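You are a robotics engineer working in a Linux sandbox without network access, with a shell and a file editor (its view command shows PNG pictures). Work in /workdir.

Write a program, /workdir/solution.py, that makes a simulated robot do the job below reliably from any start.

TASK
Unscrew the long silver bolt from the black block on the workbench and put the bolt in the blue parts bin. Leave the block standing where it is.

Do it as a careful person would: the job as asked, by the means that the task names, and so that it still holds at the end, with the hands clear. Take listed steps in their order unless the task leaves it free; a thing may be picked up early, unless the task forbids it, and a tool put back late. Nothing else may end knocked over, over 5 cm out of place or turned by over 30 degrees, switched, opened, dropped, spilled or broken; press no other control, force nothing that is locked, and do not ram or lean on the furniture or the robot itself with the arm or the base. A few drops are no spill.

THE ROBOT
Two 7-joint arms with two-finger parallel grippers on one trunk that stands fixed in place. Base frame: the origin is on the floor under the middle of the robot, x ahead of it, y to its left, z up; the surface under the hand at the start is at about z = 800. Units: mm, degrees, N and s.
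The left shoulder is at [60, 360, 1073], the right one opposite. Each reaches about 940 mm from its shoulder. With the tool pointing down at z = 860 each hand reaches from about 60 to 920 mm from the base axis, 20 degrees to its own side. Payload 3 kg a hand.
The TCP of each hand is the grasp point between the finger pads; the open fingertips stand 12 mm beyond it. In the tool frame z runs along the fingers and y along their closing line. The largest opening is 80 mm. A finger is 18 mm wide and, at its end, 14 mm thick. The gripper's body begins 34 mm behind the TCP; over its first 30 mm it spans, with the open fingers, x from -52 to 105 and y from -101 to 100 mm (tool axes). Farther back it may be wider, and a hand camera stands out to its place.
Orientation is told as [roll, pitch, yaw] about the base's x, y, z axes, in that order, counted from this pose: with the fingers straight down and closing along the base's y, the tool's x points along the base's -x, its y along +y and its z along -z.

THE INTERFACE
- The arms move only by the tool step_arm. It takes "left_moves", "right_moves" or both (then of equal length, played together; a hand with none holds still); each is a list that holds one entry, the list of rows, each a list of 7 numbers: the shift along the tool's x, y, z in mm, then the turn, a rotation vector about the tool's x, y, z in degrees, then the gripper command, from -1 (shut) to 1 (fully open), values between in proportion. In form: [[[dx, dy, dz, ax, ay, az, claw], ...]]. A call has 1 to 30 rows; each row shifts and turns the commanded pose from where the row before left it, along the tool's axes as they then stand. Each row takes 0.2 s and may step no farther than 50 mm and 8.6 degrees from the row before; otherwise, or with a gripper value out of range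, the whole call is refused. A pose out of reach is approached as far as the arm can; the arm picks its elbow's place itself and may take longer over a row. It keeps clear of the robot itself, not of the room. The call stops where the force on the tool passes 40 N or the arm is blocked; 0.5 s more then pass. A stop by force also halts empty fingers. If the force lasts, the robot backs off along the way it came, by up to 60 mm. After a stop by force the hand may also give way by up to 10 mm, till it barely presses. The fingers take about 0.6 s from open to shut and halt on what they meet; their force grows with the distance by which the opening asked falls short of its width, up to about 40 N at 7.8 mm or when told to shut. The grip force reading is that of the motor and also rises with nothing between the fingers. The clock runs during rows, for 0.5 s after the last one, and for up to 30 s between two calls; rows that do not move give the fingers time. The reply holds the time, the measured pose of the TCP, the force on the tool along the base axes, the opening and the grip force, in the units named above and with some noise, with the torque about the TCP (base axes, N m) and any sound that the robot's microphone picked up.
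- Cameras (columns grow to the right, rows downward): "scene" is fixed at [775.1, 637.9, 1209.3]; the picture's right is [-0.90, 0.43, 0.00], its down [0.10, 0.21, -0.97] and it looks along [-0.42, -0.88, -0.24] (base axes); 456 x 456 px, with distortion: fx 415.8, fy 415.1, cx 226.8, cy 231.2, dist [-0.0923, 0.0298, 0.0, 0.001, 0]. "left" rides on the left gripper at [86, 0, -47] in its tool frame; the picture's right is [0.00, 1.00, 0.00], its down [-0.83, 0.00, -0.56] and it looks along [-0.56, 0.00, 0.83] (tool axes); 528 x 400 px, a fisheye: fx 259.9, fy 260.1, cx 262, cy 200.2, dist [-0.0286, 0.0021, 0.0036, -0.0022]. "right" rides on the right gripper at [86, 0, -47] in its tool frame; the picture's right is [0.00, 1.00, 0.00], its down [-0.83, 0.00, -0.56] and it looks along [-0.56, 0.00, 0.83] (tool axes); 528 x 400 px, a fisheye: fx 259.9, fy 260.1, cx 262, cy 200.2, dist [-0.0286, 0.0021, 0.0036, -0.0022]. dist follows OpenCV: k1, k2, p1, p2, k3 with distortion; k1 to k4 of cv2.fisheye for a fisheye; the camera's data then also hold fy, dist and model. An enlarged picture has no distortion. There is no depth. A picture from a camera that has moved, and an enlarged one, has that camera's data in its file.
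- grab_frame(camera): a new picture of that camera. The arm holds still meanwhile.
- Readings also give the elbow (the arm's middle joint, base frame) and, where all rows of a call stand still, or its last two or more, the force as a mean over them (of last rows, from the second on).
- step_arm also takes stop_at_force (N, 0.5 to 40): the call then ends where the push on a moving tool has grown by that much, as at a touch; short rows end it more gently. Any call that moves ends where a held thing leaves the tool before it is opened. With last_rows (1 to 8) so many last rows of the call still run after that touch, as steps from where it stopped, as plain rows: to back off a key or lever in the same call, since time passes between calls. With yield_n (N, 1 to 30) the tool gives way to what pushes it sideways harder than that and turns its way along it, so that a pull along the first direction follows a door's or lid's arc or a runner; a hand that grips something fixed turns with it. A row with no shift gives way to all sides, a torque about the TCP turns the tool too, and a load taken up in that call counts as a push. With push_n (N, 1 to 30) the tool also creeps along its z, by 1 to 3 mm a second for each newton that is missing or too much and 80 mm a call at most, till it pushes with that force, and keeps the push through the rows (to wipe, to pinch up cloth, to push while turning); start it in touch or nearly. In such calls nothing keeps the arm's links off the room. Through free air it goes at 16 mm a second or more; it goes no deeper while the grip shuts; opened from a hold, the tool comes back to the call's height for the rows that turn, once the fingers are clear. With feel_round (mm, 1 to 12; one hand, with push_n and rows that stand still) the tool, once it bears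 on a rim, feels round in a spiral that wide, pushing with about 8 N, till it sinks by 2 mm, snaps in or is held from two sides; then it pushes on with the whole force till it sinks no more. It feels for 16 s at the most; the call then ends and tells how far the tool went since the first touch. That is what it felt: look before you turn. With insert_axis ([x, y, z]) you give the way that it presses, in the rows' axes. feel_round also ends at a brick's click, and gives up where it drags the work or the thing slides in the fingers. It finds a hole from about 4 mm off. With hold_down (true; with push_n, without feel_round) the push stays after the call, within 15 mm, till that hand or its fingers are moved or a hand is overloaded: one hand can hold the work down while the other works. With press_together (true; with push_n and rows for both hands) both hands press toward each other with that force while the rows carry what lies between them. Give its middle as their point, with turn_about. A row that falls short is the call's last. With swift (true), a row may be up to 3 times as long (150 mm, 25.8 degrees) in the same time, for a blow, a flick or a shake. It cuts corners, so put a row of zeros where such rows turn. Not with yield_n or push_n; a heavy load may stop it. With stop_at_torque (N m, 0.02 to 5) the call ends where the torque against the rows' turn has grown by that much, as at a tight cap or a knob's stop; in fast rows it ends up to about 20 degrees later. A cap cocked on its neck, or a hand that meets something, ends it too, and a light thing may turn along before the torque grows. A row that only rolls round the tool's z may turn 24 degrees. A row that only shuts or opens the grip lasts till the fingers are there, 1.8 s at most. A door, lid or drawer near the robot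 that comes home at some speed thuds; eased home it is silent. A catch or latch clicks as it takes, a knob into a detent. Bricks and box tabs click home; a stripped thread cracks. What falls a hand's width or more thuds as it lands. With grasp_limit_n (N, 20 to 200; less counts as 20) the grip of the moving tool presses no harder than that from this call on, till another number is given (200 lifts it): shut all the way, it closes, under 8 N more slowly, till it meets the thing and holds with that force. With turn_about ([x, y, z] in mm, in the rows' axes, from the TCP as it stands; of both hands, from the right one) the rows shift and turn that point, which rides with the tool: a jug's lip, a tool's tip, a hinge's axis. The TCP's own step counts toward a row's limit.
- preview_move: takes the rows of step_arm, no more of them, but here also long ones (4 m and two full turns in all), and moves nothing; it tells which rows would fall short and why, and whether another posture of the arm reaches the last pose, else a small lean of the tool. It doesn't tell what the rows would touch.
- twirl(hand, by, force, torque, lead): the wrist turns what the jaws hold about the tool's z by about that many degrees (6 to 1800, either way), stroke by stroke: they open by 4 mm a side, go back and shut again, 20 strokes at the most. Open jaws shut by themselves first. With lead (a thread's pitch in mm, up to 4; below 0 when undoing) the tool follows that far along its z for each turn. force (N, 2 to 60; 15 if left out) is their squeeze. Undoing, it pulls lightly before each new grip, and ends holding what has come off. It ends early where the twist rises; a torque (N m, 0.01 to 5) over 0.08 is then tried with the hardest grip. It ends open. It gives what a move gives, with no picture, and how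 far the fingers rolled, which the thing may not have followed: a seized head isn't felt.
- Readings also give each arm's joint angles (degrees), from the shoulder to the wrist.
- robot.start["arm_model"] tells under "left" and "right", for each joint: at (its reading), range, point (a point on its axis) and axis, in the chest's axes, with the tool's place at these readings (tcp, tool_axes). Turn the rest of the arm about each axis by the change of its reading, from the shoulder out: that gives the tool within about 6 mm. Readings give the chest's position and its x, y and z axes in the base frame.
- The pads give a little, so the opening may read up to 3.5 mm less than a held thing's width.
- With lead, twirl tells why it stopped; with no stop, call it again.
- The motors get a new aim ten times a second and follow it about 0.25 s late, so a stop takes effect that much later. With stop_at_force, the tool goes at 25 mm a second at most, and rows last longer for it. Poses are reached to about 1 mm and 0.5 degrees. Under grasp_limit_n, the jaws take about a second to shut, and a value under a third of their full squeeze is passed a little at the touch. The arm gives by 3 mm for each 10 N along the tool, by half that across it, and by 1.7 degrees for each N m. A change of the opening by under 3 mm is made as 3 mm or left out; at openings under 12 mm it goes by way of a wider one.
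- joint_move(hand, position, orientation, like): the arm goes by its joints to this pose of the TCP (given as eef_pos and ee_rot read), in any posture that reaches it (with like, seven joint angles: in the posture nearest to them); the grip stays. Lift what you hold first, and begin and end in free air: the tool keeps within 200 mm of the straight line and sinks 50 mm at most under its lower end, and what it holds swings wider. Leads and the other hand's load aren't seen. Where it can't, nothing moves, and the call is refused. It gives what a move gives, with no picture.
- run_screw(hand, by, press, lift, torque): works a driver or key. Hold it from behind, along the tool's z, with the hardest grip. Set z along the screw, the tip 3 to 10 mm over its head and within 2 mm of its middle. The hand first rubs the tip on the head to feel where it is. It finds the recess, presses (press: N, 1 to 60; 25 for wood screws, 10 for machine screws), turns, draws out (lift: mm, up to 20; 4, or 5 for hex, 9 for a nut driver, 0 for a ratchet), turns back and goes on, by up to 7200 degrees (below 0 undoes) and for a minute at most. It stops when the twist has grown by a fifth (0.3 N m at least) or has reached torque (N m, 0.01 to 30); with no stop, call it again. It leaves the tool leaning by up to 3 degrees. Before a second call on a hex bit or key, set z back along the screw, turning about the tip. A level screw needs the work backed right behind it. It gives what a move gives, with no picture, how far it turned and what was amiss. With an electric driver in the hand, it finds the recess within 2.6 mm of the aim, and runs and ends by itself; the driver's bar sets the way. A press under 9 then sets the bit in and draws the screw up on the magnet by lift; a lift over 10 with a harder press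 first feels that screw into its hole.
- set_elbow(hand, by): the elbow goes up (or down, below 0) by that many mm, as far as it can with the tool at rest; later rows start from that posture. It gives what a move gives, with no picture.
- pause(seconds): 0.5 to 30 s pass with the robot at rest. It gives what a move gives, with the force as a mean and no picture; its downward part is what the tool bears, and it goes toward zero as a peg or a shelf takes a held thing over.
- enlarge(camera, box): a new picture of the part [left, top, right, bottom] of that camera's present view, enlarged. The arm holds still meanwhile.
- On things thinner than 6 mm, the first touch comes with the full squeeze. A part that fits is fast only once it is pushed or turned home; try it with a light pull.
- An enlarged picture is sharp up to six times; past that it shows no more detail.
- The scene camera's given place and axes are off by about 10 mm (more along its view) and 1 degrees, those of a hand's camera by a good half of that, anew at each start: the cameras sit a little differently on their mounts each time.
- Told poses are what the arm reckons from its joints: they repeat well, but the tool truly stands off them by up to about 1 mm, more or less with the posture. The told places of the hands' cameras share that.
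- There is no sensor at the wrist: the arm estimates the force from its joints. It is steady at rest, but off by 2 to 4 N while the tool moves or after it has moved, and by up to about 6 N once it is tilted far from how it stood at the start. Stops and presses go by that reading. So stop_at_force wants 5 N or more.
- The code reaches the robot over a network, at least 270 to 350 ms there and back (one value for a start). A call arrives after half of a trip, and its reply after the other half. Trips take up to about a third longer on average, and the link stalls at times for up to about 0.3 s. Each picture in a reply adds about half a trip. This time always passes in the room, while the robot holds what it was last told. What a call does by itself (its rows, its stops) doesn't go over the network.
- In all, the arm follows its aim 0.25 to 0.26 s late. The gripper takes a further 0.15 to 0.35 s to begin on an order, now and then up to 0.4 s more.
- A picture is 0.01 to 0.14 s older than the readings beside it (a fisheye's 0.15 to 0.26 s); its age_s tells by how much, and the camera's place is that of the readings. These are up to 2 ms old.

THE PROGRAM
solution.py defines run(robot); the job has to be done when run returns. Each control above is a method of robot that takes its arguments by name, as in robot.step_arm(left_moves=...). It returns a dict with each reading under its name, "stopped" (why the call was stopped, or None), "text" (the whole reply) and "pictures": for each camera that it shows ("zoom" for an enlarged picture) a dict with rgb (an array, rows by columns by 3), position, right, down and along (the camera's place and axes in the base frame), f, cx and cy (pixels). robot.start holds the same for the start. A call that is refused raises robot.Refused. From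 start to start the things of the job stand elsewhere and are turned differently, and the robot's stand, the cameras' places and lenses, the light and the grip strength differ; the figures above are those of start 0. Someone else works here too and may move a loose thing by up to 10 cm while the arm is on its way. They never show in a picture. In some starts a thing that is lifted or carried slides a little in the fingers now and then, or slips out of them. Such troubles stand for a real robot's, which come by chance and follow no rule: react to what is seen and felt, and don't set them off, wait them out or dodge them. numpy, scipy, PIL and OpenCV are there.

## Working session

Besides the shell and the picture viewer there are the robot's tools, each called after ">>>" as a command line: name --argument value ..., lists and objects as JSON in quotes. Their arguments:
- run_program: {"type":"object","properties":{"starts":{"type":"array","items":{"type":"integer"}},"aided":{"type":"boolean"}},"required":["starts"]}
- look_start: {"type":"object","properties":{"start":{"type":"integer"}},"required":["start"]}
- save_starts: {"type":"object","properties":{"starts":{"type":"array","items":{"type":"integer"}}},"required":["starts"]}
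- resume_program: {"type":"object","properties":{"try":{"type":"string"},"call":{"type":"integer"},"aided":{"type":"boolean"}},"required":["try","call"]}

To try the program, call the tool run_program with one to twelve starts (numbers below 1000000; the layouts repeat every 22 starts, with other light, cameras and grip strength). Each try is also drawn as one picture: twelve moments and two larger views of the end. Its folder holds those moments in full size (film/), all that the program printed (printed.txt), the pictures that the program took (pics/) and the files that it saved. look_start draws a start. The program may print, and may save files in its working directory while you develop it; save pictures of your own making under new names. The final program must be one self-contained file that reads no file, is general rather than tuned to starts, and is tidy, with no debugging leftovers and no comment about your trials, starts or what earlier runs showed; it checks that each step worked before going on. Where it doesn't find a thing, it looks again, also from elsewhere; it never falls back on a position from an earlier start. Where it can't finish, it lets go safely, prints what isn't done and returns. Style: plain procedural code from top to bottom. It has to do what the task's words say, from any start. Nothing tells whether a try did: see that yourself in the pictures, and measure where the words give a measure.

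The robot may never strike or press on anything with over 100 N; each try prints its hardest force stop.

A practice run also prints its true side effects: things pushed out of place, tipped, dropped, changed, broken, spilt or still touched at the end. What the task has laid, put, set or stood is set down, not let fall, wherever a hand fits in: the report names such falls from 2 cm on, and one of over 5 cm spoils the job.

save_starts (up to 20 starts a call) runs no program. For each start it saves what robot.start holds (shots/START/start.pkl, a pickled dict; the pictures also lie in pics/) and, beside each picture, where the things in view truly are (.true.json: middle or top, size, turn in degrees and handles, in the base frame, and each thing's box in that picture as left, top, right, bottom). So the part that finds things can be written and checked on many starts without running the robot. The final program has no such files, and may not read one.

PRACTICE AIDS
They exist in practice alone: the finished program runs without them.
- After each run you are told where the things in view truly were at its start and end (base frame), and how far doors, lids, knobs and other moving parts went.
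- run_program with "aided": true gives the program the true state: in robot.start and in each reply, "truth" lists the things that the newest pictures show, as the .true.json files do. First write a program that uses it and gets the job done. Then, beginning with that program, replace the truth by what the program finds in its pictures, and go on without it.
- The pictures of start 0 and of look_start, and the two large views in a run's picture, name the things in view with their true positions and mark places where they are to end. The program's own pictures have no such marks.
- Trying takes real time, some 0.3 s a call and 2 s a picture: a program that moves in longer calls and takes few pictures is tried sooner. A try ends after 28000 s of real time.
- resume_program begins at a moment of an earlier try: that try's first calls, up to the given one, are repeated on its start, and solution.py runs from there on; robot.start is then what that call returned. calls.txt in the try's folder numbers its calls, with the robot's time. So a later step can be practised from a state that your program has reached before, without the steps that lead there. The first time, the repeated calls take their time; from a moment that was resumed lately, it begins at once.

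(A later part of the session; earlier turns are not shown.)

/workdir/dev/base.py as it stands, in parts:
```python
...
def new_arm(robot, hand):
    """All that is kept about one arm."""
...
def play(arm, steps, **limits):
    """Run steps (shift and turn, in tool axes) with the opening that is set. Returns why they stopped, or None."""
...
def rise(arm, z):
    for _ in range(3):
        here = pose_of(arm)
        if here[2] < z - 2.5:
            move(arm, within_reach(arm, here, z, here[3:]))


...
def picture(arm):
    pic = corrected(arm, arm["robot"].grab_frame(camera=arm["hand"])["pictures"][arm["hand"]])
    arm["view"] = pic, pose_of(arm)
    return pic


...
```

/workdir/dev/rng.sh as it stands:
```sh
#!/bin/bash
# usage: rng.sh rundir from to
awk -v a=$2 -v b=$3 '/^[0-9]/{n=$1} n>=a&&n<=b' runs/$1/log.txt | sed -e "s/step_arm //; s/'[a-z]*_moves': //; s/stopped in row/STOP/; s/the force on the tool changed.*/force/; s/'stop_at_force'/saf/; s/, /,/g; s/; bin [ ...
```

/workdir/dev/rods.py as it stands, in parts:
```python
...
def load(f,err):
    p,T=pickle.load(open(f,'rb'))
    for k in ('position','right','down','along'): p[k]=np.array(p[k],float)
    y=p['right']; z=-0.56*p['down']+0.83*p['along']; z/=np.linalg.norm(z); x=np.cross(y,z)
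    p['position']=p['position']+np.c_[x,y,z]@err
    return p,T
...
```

View /workdir/runs/025_start1010/film.png

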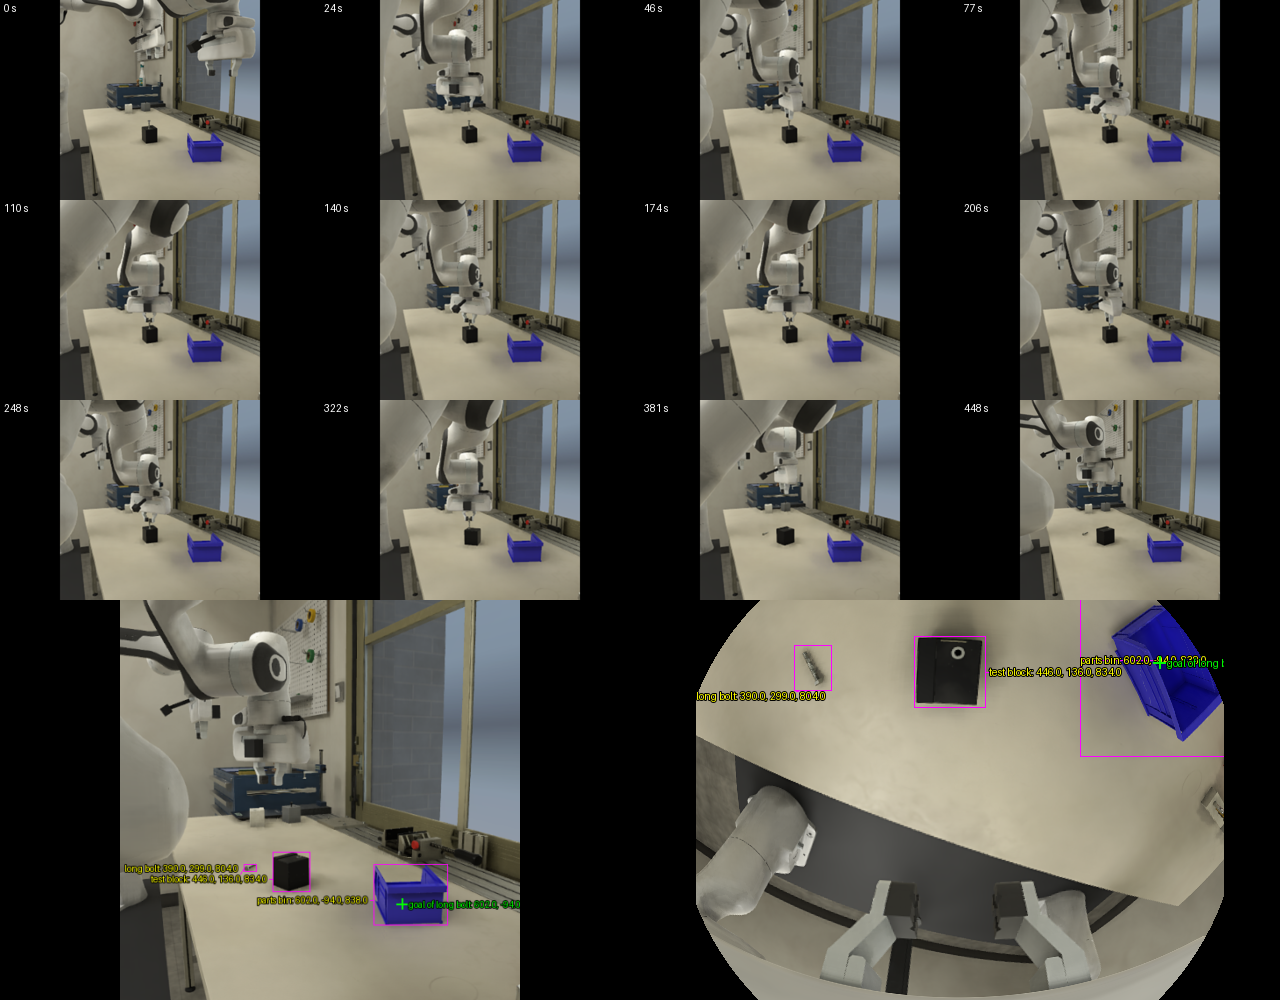

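```bash
cd /workdir && ls runs/025_start1010 runs/025_start1010/pics | tr '\n' ' ' | cut -c1-1500; echo; head -c 1500 runs/025_start1010/calls.txt; wc runs/025_start1010/calls.txt
```

```text
runs/025_start1010: calls.txt film film.png pics printed.txt solution.py  runs/025_start1010/pics: 000_left.json 000_left.png 000_right.json 000_right.png 000_scene.json 000_scene.png 002_left.json 002_left.png 004_right.json 004_right.png 008_right.json 008_right.png 012_zoom.json 012_zoom.png 014_zoom.json 014_zoom.png 016_zoom.json 016_zoom.png 019_zoom.json 019_zoom.png 022_zoom.json 022_zoom.png 035_right.json 035_right.png 043_right.json 043_right.png 052_right.json 052_right.png 061_right.json 061_right.png 070_right.json 070_right.png 079_right.json 079_right.png 088_right.json 088_right.png 097_right.json 097_right.png 105_right.json 105_right.png 114_right.json 114_right.png 122_right.json 122_right.png 131_right.json 131_right.png 139_right.json 139_right.png 147_right.json 147_right.png 158_right.json 158_right.png 169_left.json 169_left.png 172_right.json 172_right.png 176_right.json 176_right.png 179_zoom.json 179_zoom.png 181_zoom.json 181_zoom.png 183_zoom.json 183_zoom.png 185_zoom.json 185_zoom.png 187_zoom.json 187_zoom.png 189_left.json 189_left.png 194_right.json 194_right.png 197_left.json 197_left.png 200_left.json 200_left.png 203_right.json 203_right.png 206_right.json 206_right.png 208_zoom.json 208_zoom.png 210_zoom.json 210_zoom.png 212_zoom.json 212_zoom.png 214_zoom.json 214_zoom.png 216_zoom.json 216_zoom.png 

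1 1.5 s step_arm
2 1.9 s grab_frame
3 4.0 s step_arm
4 4.3 s grab_frame
5 7.7 s step_arm
6 11.0 s step_arm
7 11.3 s grab_frame
8 18.4 s step_arm
9 19.9 s step_arm
10 20.3 s enlarge
11 21.6 s step_arm
12 21.9 s enlarge
13 23.2 s step_arm
14 23.5 s enlarge
15 28.2 s step_arm
16 28.5 s enlarge
17 33.2 s step_arm
18 33.5 s enlarge
19 35.9 s step_arm
20 37.4 s step_arm
21 39.3 s step_arm
22 43.1 s step_arm
23 44.1 s step_arm
24 46.0 s step_arm
25 47.7 s step_arm
26 49.6 s step_arm
27 52.6 s step_arm
28 52.9 s grab_frame
29 55.5 s step_arm
30 58.1 s step_arm
31 59.2 s step_arm
32 61.1 s step_arm
33 67.7 s step_arm
34 68.1 s grab_frame
35 70.4 s step_arm
36 77.3 s step_arm
37 79.1 s step_arm
38 80.2 s step_arm
39 82.1 s step_arm
40 88.7 s step_arm
41 89.0 s grab_frame
42 91.4 s step_arm
43 98.2 s step_arm
44 100.1 s step_arm
45 101.2 s step_arm
46 103.0 s step_arm
47 109.7 s step_arm
48 110.0 s grab_frame
49 112.5 s step_arm
50 119.3 s step_arm
51 121.2 s step_arm
52 122.3 s step_arm
53 124.1 s step_arm
54 130.7 s step_arm
55 131.1 s grab_frame
56 133.6 s step_arm
57 140.4 s step_arm
58 143.0 s step_arm
59 144.1 s step_arm
60 146.7 s step_arm
61 153.3 s step_arm
62 153.6 s grab_frame
63 156.0 s step_arm
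64 162.9 s step_arm
65 164.7 s step_arm
66 165.8 s step_arm
67 167.4 s step_arm
68 174.0 s step_arm
69 174.3 s grab_frame
70 176.8 s step_arm
71 183.7 s step_arm
72 185.6 s step_arm
73 186.6 s step_arm
74 188.5 s step_arm
75 195.1 s step_arm
76 195.5 s grab_frame
77 197.8 s step_arm
 183  732 3726 runs/025_start1010/calls.txt
```

```bash
cd /workdir && cat dev/base.py dev/steps.py dev/log.py > solution.py; sed -n 108,150p runs/025_start1010/calls.txt | tr '\n' '|'; python - <<'E'
from PIL import Image
ns=['122','131','139','147','158']
ims=[Image.open('/workdir/runs/025_start1010/pics/%s_right.png'%n).crop((130,80,400,350)).resize((360,360)) for n in ns]
o=Image.new('RGB',(360*len(ims),360))
for i,m in enumerate(ims): o.paste(m,(360*i,0))
o.save('/workdir/dev/v.png')
E
```

```text
108 292.5 s step_arm|109 294.4 s step_arm|110 301.0 s step_arm|111 301.3 s grab_frame|112 303.9 s step_arm|113 310.8 s step_arm|114 312.7 s step_arm|115 313.8 s step_arm|116 315.6 s step_arm|117 322.3 s step_arm|118 322.6 s grab_frame|119 324.0 s step_arm|120 325.0 s step_arm|121 331.9 s step_arm|122 333.5 s step_arm|123 335.0 s step_arm|124 336.6 s step_arm|125 337.6 s step_arm|126 339.3 s step_arm|127 345.9 s step_arm|128 346.2 s grab_frame|129 347.6 s step_arm|130 348.7 s step_arm|131 352.9 s step_arm|132 354.4 s step_arm|133 356.2 s step_arm|134 360.7 s step_arm|135 362.6 s step_arm|136 364.4 s step_arm|137 367.6 s step_arm|138 367.9 s grab_frame|139 371.4 s step_arm|140 374.5 s step_arm|141 374.8 s grab_frame|142 378.3 s step_arm|143 381.3 s step_arm|144 381.7 s grab_frame|145 388.7 s step_arm|146 390.6 s step_arm|147 390.9 s enlarge|148 392.2 s step_arm|149 392.5 s enlarge|150 393.8 s step_arm|
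```

View /workdir/dev/v.png

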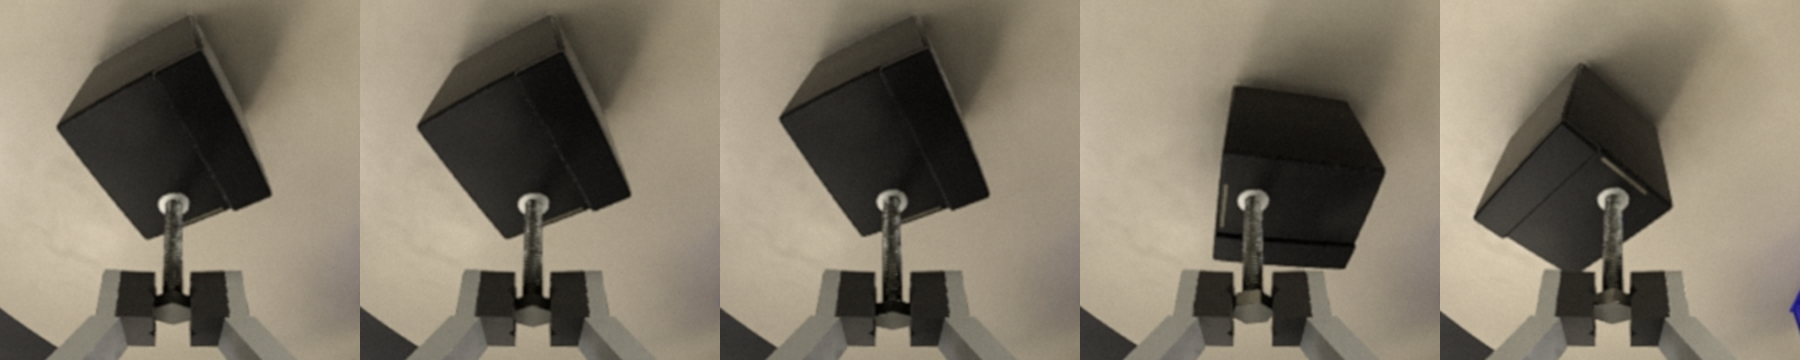

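>>> run_program --starts '[1010]' --aided true

```text
start 1010: the program ran to its end; ended at 454 s after 189 calls; force stops 0; side effects: block black was pushed out of place; picture: runs/026_start1010/film.png
truly, at the start (base frame, mm): long bolt middle [463.0, 132.0, 880.0], turned -90.0 degrees; parts bin middle [602.0, -94.0, 838.0], turned 159.0 degrees; dowel pin middle [522.0, -429.0, 831.0], turned -90.0 degrees; dowel pin middle [522.0, -457.0, 831.0], turned -90.0 degrees; test block middle [470.0, 150.0, 834.0], turned -90.0 degrees; parts bin middle [664.0, -440.0, 838.0], turned -90.0 degrees; dowel pin middle [522.0, -485.0, 831.0], turned -90.0 degrees; medium bolt middle [652.0, -427.0, 807.0], turned -8.0 degrees; short bolt middle [671.0, -430.0, 814.0], turned -139.0 degrees; medium bolt middle [682.0, -434.0, 807.0], turned -124.0 degrees; pin rack middle [522.0, -485.0, 811.0], turned -90.0 degrees; medium bolt middle [691.0, -463.0, 810.0], turned 48.0 degrees; medium bolt middle [714.0, -453.0, 807.0], turned -179.0 degrees; parts bin middle [664.0, -560.0, 838.0], turned -90.0 degrees; small nut middle [618.0, -560.0, 810.0], turned -75.0 degrees
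truly, at the end (base frame, mm): long bolt middle [477.0, 133.0, 868.0], turned -86.0 degrees; parts bin middle [602.0, -94.0, 838.0], turned 159.0 degrees; test block middle [472.0, 114.0, 834.0], turned 142.0 degrees
truly, parts that move: vise release button slides from 0 (shut) to 6 (open) mm: -0 at the start, -0 to -0 on the way, -0 at the end; vise handle turns from 0 (shut) to 360 (open) degrees: 0 at the start, 0 to 0 on the way, 0 at the end; vise jaw slides from 0 (shut) to 97 (open) mm: 61.6 at the start, 61.6 to 61.6 on the way, 61.6 at the end; silver housing bushing slides from 0 (shut) to 12 (open) mm: 0 at the start, 0 to 0 on the way, 0 at the end; red housing bushing slides from 0 (shut) to 12 (open) mm: 0 at the start, 0 to 0 on the way, 0 at the end
Not done: the bolt isn't in the blue bin, because the bolt couldn't be found or turned out.
```

```bash
cd /workdir && dev/rng.sh 026_start1010 20 36 | cut -c1-200; echo ...; grep -h -E "# stroke" runs/026_start1010/log.txt | awk '{printf "%s/%s/%s ",$3,$4,$5}'; echo;  dev/rng.sh 026_start1010 102 146 | cut -c1-200
```

```text
20 37.0 r {3} [463.0,132.3,960.5] [0.1,-0.1,-0.2] F [0.4,0.1,0.4] o 0.0 26.5
21 38.9 r {1,saf: 8} [463.1,133.1,933.7] [0.1,0.0,-0.3] F [0.9,0.3,1.6] o 0.0 26.9
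22 42.7 r {27,saf: 5} [463.3,133.0,916.5] [0.1,0.1,-0.4] F [-1.1,0.5,0.9] o 0.0 26.5   STOP 15 (right hand): force
   # top 904.5
23 43.8 r {1} [463.0,132.9,926.3] [0.1,0.1,-0.4] F [-0.2,-0.4,0.2] o 0.0 26.7
24 45.5 r {3} [463.0,132.9,926.2] [0.1,0.1,-0.4] F [-0.1,-0.5,0.6] o 21.9 0.1
25 47.2 r {1,saf: 8} [463.1,132.6,904.8] [0.1,0.1,-0.4] F [-0.5,0.7,1.2] o 21.9 0.0
26 49.1 r {3} [463.1,132.6,905.1] [0.2,0.0,-0.4] F [-0.4,0.5,1.3] o 10.0 35.3
27 52.1 r {11,'push_n': 8} [462.6,133.3,905.2] [0.2,-0.3,59.6] F [0.3,0.7,8.3] o 10.0 34.5
28 grab_frame r {}
   T bolt [463,132,880] y-30 t0; block [470,150,834] y-90 t0
   # fit 8 [473.0,151.1,85.4] 1.1
   # stroke 60 905.2 -5
29 55.1 r {3} [462.6,133.4,905.2] [0.2,-0.2,59.6] F [0.4,0.7,0.4] o 20.8 0.0
30 57.8 r {9} [463.2,132.4,901.7] [0.1,-0.1,-0.7] F [-0.1,0.5,0.6] o 20.8 0.1
31 58.8 r {1} [462.9,132.6,905.8] [0.1,-0.1,-0.4] F [0.1,-0.3,-0.4] o 20.8 0.1
32 60.7 r {3} [462.9,132.6,905.8] [0.0,-0.1,-0.4] F [0.1,-0.1,-0.5] o 10.0 35.0
33 67.3 r {29,'push_n': 8} [463.1,132.6,906.4] [-0.1,0.2,-120.2] F [-1.2,-2.7,6.6] o 10.0 35.0
34 grab_frame r {}
   T bolt [464,133,881] y-150 t0; block [471,150,834] y-89 t0
   # fit 8 [473.8,152.2,87.7] 1.8
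   # stroke 240 906.4 -2
35 70.0 r {3} [463.2,132.5,906.4] [-0.2,0.2,-120.3] F [0.5,-0.8,-0.1] o 20.8 0.1
36 76.9 r {30} [462.6,132.8,902.6] [-0.1,0.2,34.0] F [-1.3,0.7,-0.2] o 20.8 0.0
...
60/905.2/-5 240/906.4/-2 240/906.5/-2 240/907.8/-3 240/908.1/-2 240/909.8/-2 240/910.2/-2 240/911.5/-2 240/912.3/-3 240/912.6/-3 240/913.8/2 240/914.4/-1 240/915.2/-3 240/914.4/237 240/914.4/234 
102 272.4 r {3} [463.2,132.8,913.7] [-0.1,0.0,-0.4] F [-0.4,0.4,0.4] o 10.0 35.1
103 279.1 r {29,'push_n': 8} [464.6,134.2,914.4] [0.1,0.1,-120.5] F [1.5,1.6,8.2] o 10.0 35.1
104 grab_frame r {}
   T bolt [465,133,889] y89 t0; block [472,151,834] y-90 t0
   # fit 8 [474.9,150.6,88.8] 2.9
   # stroke 240 914.4 -1
105 282.1 r {3} [464.8,134.0,914.4] [0.1,0.0,-120.5] F [-0.4,0.6,1.0] o 20.8 0.1
106 288.9 r {30} [463.3,132.7,909.8] [0.1,0.2,33.7] F [0.7,0.3,-1.0] o 20.8 0.0
107 290.7 r {5} [463.9,132.8,909.8] [-0.1,-0.1,-0.6] F [-0.5,-0.8,-0.5] o 20.8 0.0
108 291.8 r {1} [463.8,132.4,915.0] [-0.1,-0.1,-0.4] F [-0.5,0.8,-1.8] o 20.8 0.0
109 293.5 r {3} [462.8,132.9,914.8] [-0.2,-0.1,-0.4] F [0.1,1.4,-0.7] o 10.0 34.2
110 300.1 r {29,'push_n': 8} [464.0,133.4,915.2] [0.1,0.3,-120.4] F [1.1,-0.7,9.4] o 10.0 34.9
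111 grab_frame r {}
   T bolt [464,133,890] y-31 t3; block [473,151,834] y-91 t0
   # fit 8 [476.2,153.6,86.6] 1.9
   # stroke 240 915.2 -3
112 303.1 r {3} [464.1,133.3,915.2] [0.1,0.3,-120.5] F [0.3,-0.1,1.0] o 20.8 0.0
113 309.9 r {30} [463.6,132.1,910.9] [0.1,0.2,33.9] F [-0.3,1.3,-0.1] o 20.8 0.0
114 311.8 r {5} [463.0,132.2,911.3] [-0.1,0.0,-0.6] F [1.1,-0.8,0.2] o 20.8 0.2
115 312.8 r {1} [463.0,132.6,914.9] [-0.1,0.0,-0.4] F [0.6,-0.3,-0.4] o 20.8 0.0
116 314.6 r {3} [462.8,132.7,915.1] [-0.1,0.0,-0.4] F [-0.2,0.3,0.0] o 10.0 35.3
117 321.3 r {29,'push_n': 8} [463.9,133.3,914.4] [0.2,-0.1,-120.8] F [-1.4,-1.1,9.9] o 10.0 35.4
118 grab_frame r {}
   T bolt [463,131,890] y-153 t0; block [472,114,834] y142 t0
   # fit 8 [475.2,116.2,146.8] 1.7
   # stroke 240 914.4 237
119 323.1 r {1} [464.1,133.1,916.7] [0.1,-0.1,-120.6] F [-0.6,-0.7,-1.2] o 10.0 35.1
120 324.2 r {1} [463.7,133.3,921.9] [0.2,-0.1,-120.6] F [0.1,1.1,-0.3] o 10.0 35.7
121 331.0 r {30} [463.2,133.8,921.6] [0.0,0.2,30.9] F [0.5,0.1,-0.8] o 10.0 34.9
122 332.6 r {4} [463.9,133.1,921.5] [-0.1,0.1,2.8] F [-0.7,0.6,-0.2] o 10.0 35.5
123 334.1 r {3} [463.9,133.1,915.2] [-0.1,0.1,2.4] F [-0.1,1.0,0.0] o 10.0 35.0
124 335.8 r {3} [463.9,133.1,915.3] [-0.1,0.1,2.4] F [-0.2,1.0,-0.1] o 20.8 0.1
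125 336.8 r {1} [463.6,132.1,916.0] [0.0,0.1,2.4] F [0.2,0.9,-0.6] o 20.8 0.1
126 338.5 r {3} [463.6,132.1,915.9] [-0.1,0.1,2.4] F [0.4,0.9,-0.7] o 10.0 35.1
127 345.1 r {29,'push_n': 11} [463.6,133.9,914.4] [0.2,0.3,-117.5] F [-1.8,-0.7,12.3] o 10.0 35.4
128 grab_frame r {}
   T bolt [464,134,889] y-149 t7; block [472,114,834] y142 t0
   # fit 8 [474.1,115.5,234.3] 1.5
   # stroke 240 914.4 234
129 346.8 r {1} [463.5,133.9,914.8] [0.0,0.1,-117.5] F [-0.9,0.2,0.1] o 10.0 34.8
130 347.8 r {1} [463.1,132.5,921.7] [0.1,0.1,-117.5] F [0.2,-0.1,-0.3] o 10.0 35.0
131 354.7 r {30} [463.0,133.3,922.1] [0.0,0.2,36.2] F [0.6,0.1,0.5] o 10.0 34.8
132 356.3 r {4} [463.2,133.1,921.6] [0.1,0.3,8.4] F [0.0,0.5,0.0] o 10.0 34.7
133 357.8 r {3} [463.4,134.3,915.0] [0.1,0.3,8.5] F [0.1,0.4,-0.4] o 10.0 34.6
134 359.6 r {3} [463.4,134.2,915.0] [0.1,0.3,8.5] F [0.1,0.2,-0.4] o 20.8 0.0
135 360.7 r {1} [463.7,132.3,915.8] [0.1,0.2,8.6] F [-0.5,0.1,-0.4] o 20.8 0.0
136 362.5 r {3} [463.4,132.5,915.5] [-0.1,0.0,8.5] F [-0.2,-0.2,0.3] o 0.0 26.7
137 364.4 r {3} [463.4,132.5,915.5] [-0.1,0.0,8.5] F [-0.2,-0.3,0.1] o 30.0 0.1
138 366.8 l {8} [380.1,220.0,1149.9] [0.2,0.0,0.0] F [-0.3,0.7,1.8] o 79.9 0.1
139 grab_frame l {}
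   T bolt [477,133,868] y-86 t90; block [472,114,834] y142 t0
   # fit 8 [464.0,111.5,316.9] 6.2
   # fit 16 None inf
140 371.0 r {4} [462.8,132.6,1050.0] [0.0,0.0,8.5] F [-2.2,0.9,-0.2] o 30.0 0.0
141 374.0 r {11} [379.3,-220.0,1150.3] [-0.2,-0.3,0.0] F [-0.4,1.4,0.5] o 30.0 0.1
142 grab_frame r {}
   T bolt [477,133,868] y-86 t90; block [472,114,834] y142 t0
   # fit 8 [476.1,108.7,323.5] 7.2
   # fit 16 [602.5,-95.9,160.7] 1.5
143 376.8 l {5} [519.9,200.4,1150.3] [0.0,0.0,0.0] F [-3.9,1.0,1.2] o 79.9 0.0
144 grab_frame l {}
   T bolt [477,133,868] y-86 t90; block [472,114,834] y142 t0
   # fit 8 [470.1,111.0,323.3] 4.7
145 379.4 r {5} [519.6,-199.8,1150.7] [0.0,0.2,0.1] F [-0.6,-0.3,0.8] o 30.0 0.0
146 grab_frame r {}
   T bolt [477,133,868] y-86 t90; block [472,114,834] y142 t0
```

```bash
cd /workdir && cat > dev/ends.py <<'E'
import sys,glob,re,pickle,numpy as np
for d in sorted(sum((glob.glob('runs/%s_start*'%a) for a in sys.argv[1:]),[])):
    try: L=open(d+'/log.txt').read().split('\n')
    except: continue
    top=None; S=[]; n=None; tot=0; hand=''
    for l in L:
        if 'grab_frame' in l: n=int(l.split()[0]); hand=l.split()[2]
        if '# top' in l and top is None: top=float(l.split()[-1])
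        if '# stroke' in l:
            w=l.split(); tot+=float(w[2])
            T=pickle.load(open(glob.glob(d+'/p%03d_*.pkl'%n)[0],'rb'))[1]
            b=[t for t in T if t['name']=='long bolt'][0]; k=[t for t in T if t['name']=='test block'][0]
            S.append((tot,b['centre'][2],b['tilt'],k['yaw'],float(w[3])))
        if '# likeness' in l: break
    if S: print(d[5:].ljust(12),hand,'%.1f'%top,' | '.join('%d z%.1f t%d b%d h%.1f'%s for s in S[-4:]))
E
python dev/ends.py 013 014 015 017 018 019 020 022 023 026
```

```text
020_start1   r 904.5 2460 z888.0 t0 b-90 h912.9 | 2700 z889.0 t0 b-90 h914.4 | 2940 z890.0 t0 b-90 h914.7 | 3180 z890.0 t0 b-90 h914.7
020_start17  r 904.6 2460 z888.0 t0 b-89 h914.0 | 2700 z889.0 t0 b-89 h914.7 | 2940 z890.0 t0 b-89 h914.9 | 3180 z890.0 t1 b-89 h915.6
020_start3   l 904.3 2520 z889.0 t0 b-89 h914.2 | 2760 z889.0 t0 b-89 h914.6 | 3000 z890.0 t1 b-89 h915.0 | 3240 z890.0 t0 b-89 h915.7
020_start6   r 904.4 2520 z889.0 t0 b-90 h914.3 | 2760 z889.0 t0 b-90 h914.7 | 3000 z890.0 t0 b-90 h915.3 | 3240 z890.0 t0 b-90 h915.9
020_start9   r 904.6 2460 z888.0 t0 b-90 h913.0 | 2700 z889.0 t0 b-90 h914.9 | 2940 z890.0 t0 b-90 h915.4 | 3180 z890.0 t0 b-90 h914.9
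022_start1   r 904.5 2460 z888.0 t0 b-90 h913.5 | 2700 z889.0 t0 b-90 h913.7 | 2940 z890.0 t0 b-90 h914.4 | 3180 z890.0 t0 b-90 h914.4
022_start12  r 903.9 2640 z889.0 t0 b-90 h914.0 | 2880 z890.0 t0 b-90 h914.1 | 3120 z890.0 t0 b-90 h914.8 | 3360 z890.0 t0 b-90 h914.7
022_start17  r 904.8 2400 z888.0 t0 b-91 h914.1 | 2640 z889.0 t0 b-92 h914.8 | 2880 z890.0 t1 b-92 h915.0 | 3120 z890.0 t1 b-92 h914.7
022_start20  r 904.5 2460 z888.0 t0 b-90 h913.8 | 2700 z889.0 t0 b-90 h914.1 | 2940 z890.0 t0 b-90 h914.7 | 3180 z890.0 t1 b-90 h915.0
023_start0   r 904.6 2460 z888.0 t0 b-88 h913.4 | 2700 z889.0 t0 b-88 h913.5 | 2940 z890.0 t0 b-88 h913.9 | 3180 z890.0 t1 b-88 h915.7
023_start8   r 904.7 2400 z888.0 t0 b-85 h914.3 | 2640 z889.0 t0 b-85 h914.8 | 2880 z890.0 t0 b-84 h915.5 | 3120 z890.0 t0 b-84 h915.7
026_start1010 r 904.5 2700 z889.0 t0 b-90 h914.4 | 2940 z890.0 t3 b-91 h915.2 | 3180 z890.0 t0 b142 h914.4 | 3420 z889.0 t7 b142 h914.4
```

```bash
cd /workdir && cat > dev/ends2.py <<'E'
import sys,glob,re,pickle,numpy as np
out=[]
for d in sorted(glob.glob('runs/0*_start*')):
    try: L=open(d+'/log.txt').read().split('\n')
    except: continue
    top=None; tot=0; res=[]
    for l in L:
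        if '# top' in l and top is None: top=float(l.split()[2])
        m=re.search(r"_moves': (\d+), 'push_n'",l)
        if m: tot+=(int(m.group(1))-5)*10
        if '# likeness' in l:
            k=float(l.split()[2]); res.append('%d:%s'%(tot,'HANG' if k>.88 else 'free'))
            if k<=.88: break
    if res and top and d[5:8]>='011': out.append((d[5:],top,res))
for o in sorted(out,key=lambda o:int(o[2][0].split(':')[0]))[:45]: print(*o,end=' | ')
t=np.array([o[1] for o in out]); print('\n',len(t),t.mean(),t.std(),t.min(),t.max())
E
python dev/ends2.py; grep -h "push_n" runs/017_start5/log.txt | head -3 | cut -c1-150
```

```text
017_start5 905.0 ['2820:HANG', '3060:free'] | 017_start19 904.7 ['2880:HANG', '3120:free'] | 017_start2 904.7 ['2880:free'] | 017_start9 904.8 ['2880:free'] | 013_start11 904.5 ['2940:free'] | 013_start16 904.6 ['2940:free'] | 013_start17 904.6 ['2940:free'] | 013_start4 904.6 ['2940:free'] | 013_start7 904.5 ['2940:free'] | 013_start8 904.6 ['2940:free'] | 014_start14 904.6 ['2940:free'] | 015_start14 904.6 ['2940:free'] | 015_start15 904.6 ['2940:free'] | 015_start20 904.5 ['2940:free'] | 013_start13 904.4 ['3000:free'] | 014_start15 904.3 ['3000:free'] | 014_start18 904.3 ['3000:free'] | 014_start20 904.4 ['3000:free'] | 015_start18 904.4 ['3000:free'] | 017_start6 904.3 ['3000:free'] | 014_start21 904.2 ['3060:free'] | 015_start21 904.1 ['3060:free'] | 017_start1 904.2 ['3060:free'] | 013_start12 903.9 ['3120:free'] | 022_start17 904.8 ['3120:free'] | 023_start8 904.7 ['3120:free'] | 024_start0 904.6 ['3130:free'] | 020_start1 904.5 ['3180:free'] | 020_start17 904.6 ['3180:free'] | 020_start9 904.6 ['3180:free'] | 022_start1 904.5 ['3180:free'] | 022_start20 904.5 ['3180:free'] | 023_start0 904.6 ['3180:free'] | 020_start3 904.3 ['3240:free']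 | 020_start6 904.4 ['3240:free'] | 024_start3 904.2 ['3310:free'] | 022_start12 903.9 ['3360:free'] | 
 37 904.4756756756757 0.23180304478261746 903.9 905.0
25 54.8 step_arm r {'right_moves': 23, 'push_n': 8} [463.9, 83.7, 906.2] [-0.3, -0.2, 120.0] F [0.1, -1.7, 9.5] o 9.9 24.7 j7 -59.1    
31 71.6 step_arm r {'right_moves': 29, 'push_n': 8} [463.7, 84.7, 907.1] [0.1, 0.2, -119.9] F [-0.8, 0.1, 10.3] o 9.9 24.4 j7 -168.8    
38 92.4 step_arm r {'right_moves': 29, 'push_n': 8} [463.6, 84.4, 907.8] [0.2, 0.3, -120.1] F [0.5, 1.4, 7.6] o 9.9 24.8 j7 -169.0    
```

```bash
cd /workdir && cat > dev/t_res.py <<'E'
def run(robot):
    arm = new_arm(robot, "right"); arm["opening"] = 0.0
    picture(arm)
    play(arm, [np.zeros(6)] * 5 + [[0, 0, 0, 0, 0, -10]] * 6, push_n=P)
    picture(arm)
    play(arm, [[0, 0, 0, 0, 0, -10]] * 6, push_n=P)
    picture(arm)
    play(arm, [[0, 0, 0, 0, 0, 10]] * 6, push_n=P)
    picture(arm)
    play(arm, [[0, 0, 0, 0, 0, -10]] * 12, push_n=P)
    picture(arm)
    rise(arm, 930)
    picture(arm)
E
(cat dev/base.py dev/steps.py; echo "P=8"; cat dev/t_res.py dev/log.py) > solution.py
```

```text
(no output)
```

>>> resume_program --try "026_start1010" --call 116 --aided true

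```text
start 1010: the program ran to its end; ended at 330 s after 12 calls; force stops 0; side effects: block black was pushed out of place; bolt is still touched; picture: runs/027_start1010/film.png
truly, at the start (base frame, mm): long bolt middle [463.0, 132.0, 880.0], turned -90.0 degrees; parts bin middle [602.0, -94.0, 838.0], turned 159.0 degrees; dowel pin middle [522.0, -429.0, 831.0], turned -90.0 degrees; dowel pin middle [522.0, -457.0, 831.0], turned -90.0 degrees; test block middle [470.0, 150.0, 834.0], turned -90.0 degrees; parts bin middle [664.0, -440.0, 838.0], turned -90.0 degrees; dowel pin middle [522.0, -485.0, 831.0], turned -90.0 degrees; medium bolt middle [652.0, -427.0, 807.0], turned -8.0 degrees; short bolt middle [671.0, -430.0, 814.0], turned -139.0 degrees; medium bolt middle [682.0, -434.0, 807.0], turned -124.0 degrees; pin rack middle [522.0, -485.0, 811.0], turned -90.0 degrees; medium bolt middle [691.0, -463.0, 810.0], turned 48.0 degrees; medium bolt middle [714.0, -453.0, 807.0], turned -179.0 degrees; parts bin middle [664.0, -560.0, 838.0], turned -90.0 degrees; small nut middle [618.0, -560.0, 810.0], turned -75.0 degrees
truly, at the end (base frame, mm): long bolt middle [462.0, 133.0, 906.0], turned 149.0 degrees; parts bin middle [602.0, -94.0, 838.0], turned 159.0 degrees; test block middle [443.0, 135.0, 834.0], turned 21.0 degrees; vise release button middle [816.0, 177.0, 848.0], slid to -0.0 (shut 0.0, open 6.0); vise handle middle [864.0, 64.0, 847.0], turned to 0.0 degrees (shut 0.0, open 360.0); vise jaw middle [864.0, 246.0, 833.0], slid to 61.6 (shut 0.0, open 97.0)
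truly, parts that move: vise release button slides from 0 (shut) to 6 (open) mm: -0 at the start, -0 to -0 on the way, -0 at the end; vise handle turns from 0 (shut) to 360 (open) degrees: 0 at the start, 0 to 0 on the way, 0 at the end; vise jaw slides from 0 (shut) to 97 (open) mm: 61.6 at the start, 61.6 to 61.6 on the way, 61.6 at the end
```

```bash
cd /workdir && cut -c1-170 runs/027_start1010/log.txt | grep -v grab_frame
```

```text
   T bolt [466, 133, 890] y-29 t1; bin [602, -94, 838] y159 t0; block [472, 150, 834] y-89 t0
   T bolt [466, 132, 890] y-29 t1; bin [602, -94, 838] y159 t0; block [472, 150, 834] y-89 t0
2 318.2 step_arm r {'right_moves': 11, 'push_n': 8} [464.2, 134.0, 914.3] [-0.3, -0.1, 59.3] F [-1.1, 0.5, 6.9] o 10.0 34.2 j7 -0.6    
   T bolt [466, 136, 890] y27 t0; bin [602, -94, 838] y159 t0; block [457, 153, 834] y-38 t0
4 320.7 step_arm r {'right_moves': 6, 'push_n': 8} [463.8, 134.0, 914.3] [-0.1, 0.1, 119.2] F [-0.1, 0.8, 7.7] o 10.0 34.7 j7 -56.3    
   T bolt [463, 136, 890] y87 t0; bin [602, -94, 838] y159 t0; block [444, 136, 834] y22 t0
6 323.3 step_arm r {'right_moves': 6, 'push_n': 8} [463.0, 134.3, 914.3] [0.1, -0.1, 59.9] F [-3.2, 0.4, 7.9] o 10.0 35.2 j7 -1.5    
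   T bolt [464, 136, 890] y29 t1; bin [602, -94, 838] y159 t0; block [444, 137, 834] y22 t1
8 327.0 step_arm r {'right_moves': 12, 'push_n': 8} [464.2, 134.9, 914.6] [-0.2, 0.3, 179.7] F [0.5, 2.6, 9.4] o 10.0 34.9 j7 -111.9    
   T bolt [462, 135, 890] y149 t1; bin [602, -94, 838] y159 t0; block [444, 136, 834] y21 t0
10 328.5 step_arm r {'right_moves': 1} [463.9, 132.5, 924.0] [0.2, 0.1, 179.6] F [-0.5, -1.0, -0.7] o 10.0 34.7 j7 -112.4    
11 329.6 step_arm r {'right_moves': 1} [463.8, 132.5, 930.9] [0.2, 0.1, 179.6] F [-0.3, -0.7, -0.3] o 10.0 35.2 j7 -112.7    
   T bolt [462, 133, 907] y149 t0; bin [602, -94, 838] y159 t0; block [443, 135, 834] y21 t0
```

```bash
cd /workdir && cat > dev/t_res.py <<'E'
def run(robot):
    arm = new_arm(robot, "right"); arm["opening"] = 0.0
    picture(arm)
    play(arm, [np.zeros(6)] * 5 + [[0, 0, 0, 0, 0, 10]] * BACK + [[0, 0, 0, 0, 0, -10]] * (BACK + 12), push_n=P)
    picture(arm)
    play(arm, [[0, 0, 0, 0, 0, -10]] * 12, push_n=P)
    picture(arm)
    rise(arm, 930)
    picture(arm)
E
(cat dev/base.py dev/steps.py; echo "P=8; BACK=3"; cat dev/t_res.py dev/log.py) > solution.py
```

```text
(no output)
```

>>> resume_program --try "026_start1010" --call 116 --aided true

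```text
start 1010: the program ran to its end; ended at 328 s after 8 calls; force stops 0; side effects: bolt is still touched; picture: runs/028_start1010/film.png
truly, at the start (base frame, mm): long bolt middle [463.0, 132.0, 880.0], turned -90.0 degrees; parts bin middle [602.0, -94.0, 838.0], turned 159.0 degrees; dowel pin middle [522.0, -429.0, 831.0], turned -90.0 degrees; dowel pin middle [522.0, -457.0, 831.0], turned -90.0 degrees; test block middle [470.0, 150.0, 834.0], turned -90.0 degrees; parts bin middle [664.0, -440.0, 838.0], turned -90.0 degrees; dowel pin middle [522.0, -485.0, 831.0], turned -90.0 degrees; medium bolt middle [652.0, -427.0, 807.0], turned -8.0 degrees; short bolt middle [671.0, -430.0, 814.0], turned -139.0 degrees; medium bolt middle [682.0, -434.0, 807.0], turned -124.0 degrees; pin rack middle [522.0, -485.0, 811.0], turned -90.0 degrees; medium bolt middle [691.0, -463.0, 810.0], turned 48.0 degrees; medium bolt middle [714.0, -453.0, 807.0], turned -179.0 degrees; parts bin middle [664.0, -560.0, 838.0], turned -90.0 degrees; small nut middle [618.0, -560.0, 810.0], turned -75.0 degrees
truly, at the end (base frame, mm): long bolt middle [462.0, 132.0, 905.0], turned -151.0 degrees; parts bin middle [602.0, -94.0, 838.0], turned 159.0 degrees; test block middle [473.0, 150.0, 834.0], turned -89.0 degrees; vise release button middle [816.0, 177.0, 848.0], slid to -0.0 (shut 0.0, open 6.0); vise handle middle [864.0, 64.0, 847.0], turned to 0.0 degrees (shut 0.0, open 360.0); vise jaw middle [864.0, 246.0, 833.0], slid to 61.6 (shut 0.0, open 97.0)
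truly, parts that move: vise release button slides from 0 (shut) to 6 (open) mm: -0 at the start, -0 to -0 on the way, -0 at the end; vise handle turns from 0 (shut) to 360 (open) degrees: 0 at the start, 0 to 0 on the way, 0 at the end; vise jaw slides from 0 (shut) to 97 (open) mm: 61.6 at the start, 61.6 to 61.6 on the way, 61.6 at the end
```

>>> resume_program --try "022_start12" --call 166 --aided true

```text
start 12: the program ran to its end; ended at 420 s after 8 calls; force stops 0; side effects: bolt is still touched; picture: runs/029_start12/film.png
truly, at the start (base frame, mm): long bolt middle [463.0, 82.0, 880.0], turned -90.0 degrees; parts bin middle [656.0, -261.0, 838.0], turned -30.0 degrees; vise release button middle [816.0, 127.0, 848.0], slid to -0.0 (shut 0.0, open 6.0); test block middle [470.0, 100.0, 834.0], turned -90.0 degrees; vise jaw middle [864.0, 196.0, 833.0], slid to 61.6 (shut 0.0, open 97.0); vise handle middle [864.0, 14.0, 847.0], turned to 0.0 degrees (shut 0.0, open 360.0); dowel pin middle [522.0, -479.0, 831.0], turned -90.0 degrees; dowel pin middle [522.0, -507.0, 831.0], turned -90.0 degrees; dowel pin middle [522.0, -535.0, 831.0], turned -90.0 degrees; parts bin middle [664.0, -490.0, 838.0], turned -90.0 degrees
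truly, at the end (base frame, mm): long bolt middle [465.0, 84.0, 905.0], turned -91.0 degrees; parts bin middle [656.0, -261.0, 838.0], turned -30.0 degrees; test block middle [472.0, 101.0, 834.0], turned -90.0 degrees; vise release button middle [816.0, 127.0, 848.0], slid to -0.0 (shut 0.0, open 6.0); vise handle middle [864.0, 14.0, 847.0], turned to 0.0 degrees (shut 0.0, open 360.0); vise jaw middle [864.0, 196.0, 833.0], slid to 61.6 (shut 0.0, open 97.0)
truly, parts that move: vise release button slides from 0 (shut) to 6 (open) mm: -0 at the start, -0 to -0 on the way, -0 at the end; vise jaw slides from 0 (shut) to 97 (open) mm: 61.6 at the start, 61.6 to 61.6 on the way, 61.6 at the end; vise handle turns from 0 (shut) to 360 (open) degrees: 0 at the start, 0 to 0 on the way, 0 at the end
```

>>> resume_program --try "022_start1" --call 164 --aided true

```text
start 1: the program ran to its end; ended at 409 s after 8 calls; force stops 0; side effects: bolt is still touched; picture: runs/030_start1/film.png
truly, at the start (base frame, mm): long bolt middle [512.0, 82.0, 880.0], turned -90.0 degrees; parts bin middle [708.0, -212.0, 838.0], turned -116.0 degrees; test block middle [520.0, 100.0, 834.0], turned -90.0 degrees; vise release button middle [865.0, 127.0, 848.0], slid to -0.0 (shut 0.0, open 6.0); dowel pin middle [572.0, -479.0, 831.0], turned -90.0 degrees; dowel pin middle [572.0, -507.0, 831.0], turned -90.0 degrees; medium bolt middle [693.0, -451.0, 807.0], turned -76.0 degrees; dowel pin middle [572.0, -535.0, 831.0], turned -90.0 degrees; vise jaw middle [914.0, 196.0, 833.0], slid to 61.6 (shut 0.0, open 97.0); parts bin middle [714.0, -490.0, 838.0], turned -90.0 degrees; medium bolt middle [702.0, -476.0, 807.0], turned -8.0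 degrees; medium bolt middle [733.0, -458.0, 807.0], turned -112.0 degrees; short bolt middle [721.0, -480.0, 814.0], turned -139.0 degrees; pin rack middle [572.0, -535.0, 811.0], turned -90.0 degrees; short bolt middle [725.0, -478.0, 807.0], turned -123.0 degrees; medium bolt middle [733.0, -484.0, 807.0], turned -124.0 degrees
truly, at the end (base frame, mm): long bolt middle [511.0, 83.0, 905.0], turned 91.0 degrees; parts bin middle [708.0, -212.0, 838.0], turned -116.0 degrees; test block middle [519.0, 100.0, 834.0], turned -91.0 degrees; vise release button middle [865.0, 127.0, 848.0], slid to -0.0 (shut 0.0, open 6.0); vise handle middle [914.0, 14.0, 847.0], turned to 0.0 degrees (shut 0.0, open 360.0); vise jaw middle [914.0, 196.0, 833.0], slid to 61.6 (shut 0.0, open 97.0)
truly, parts that move: vise release button slides from 0 (shut) to 6 (open) mm: -0 at the start, -0 to -0 on the way, -0 at the end; vise jaw slides from 0 (shut) to 97 (open) mm: 61.6 at the start, 61.6 to 61.6 on the way, 61.6 at the end; vise handle turns from 0 (shut) to 360 (open) degrees: 0 at the start, 0 to 0 on the way, 0 at the end
```

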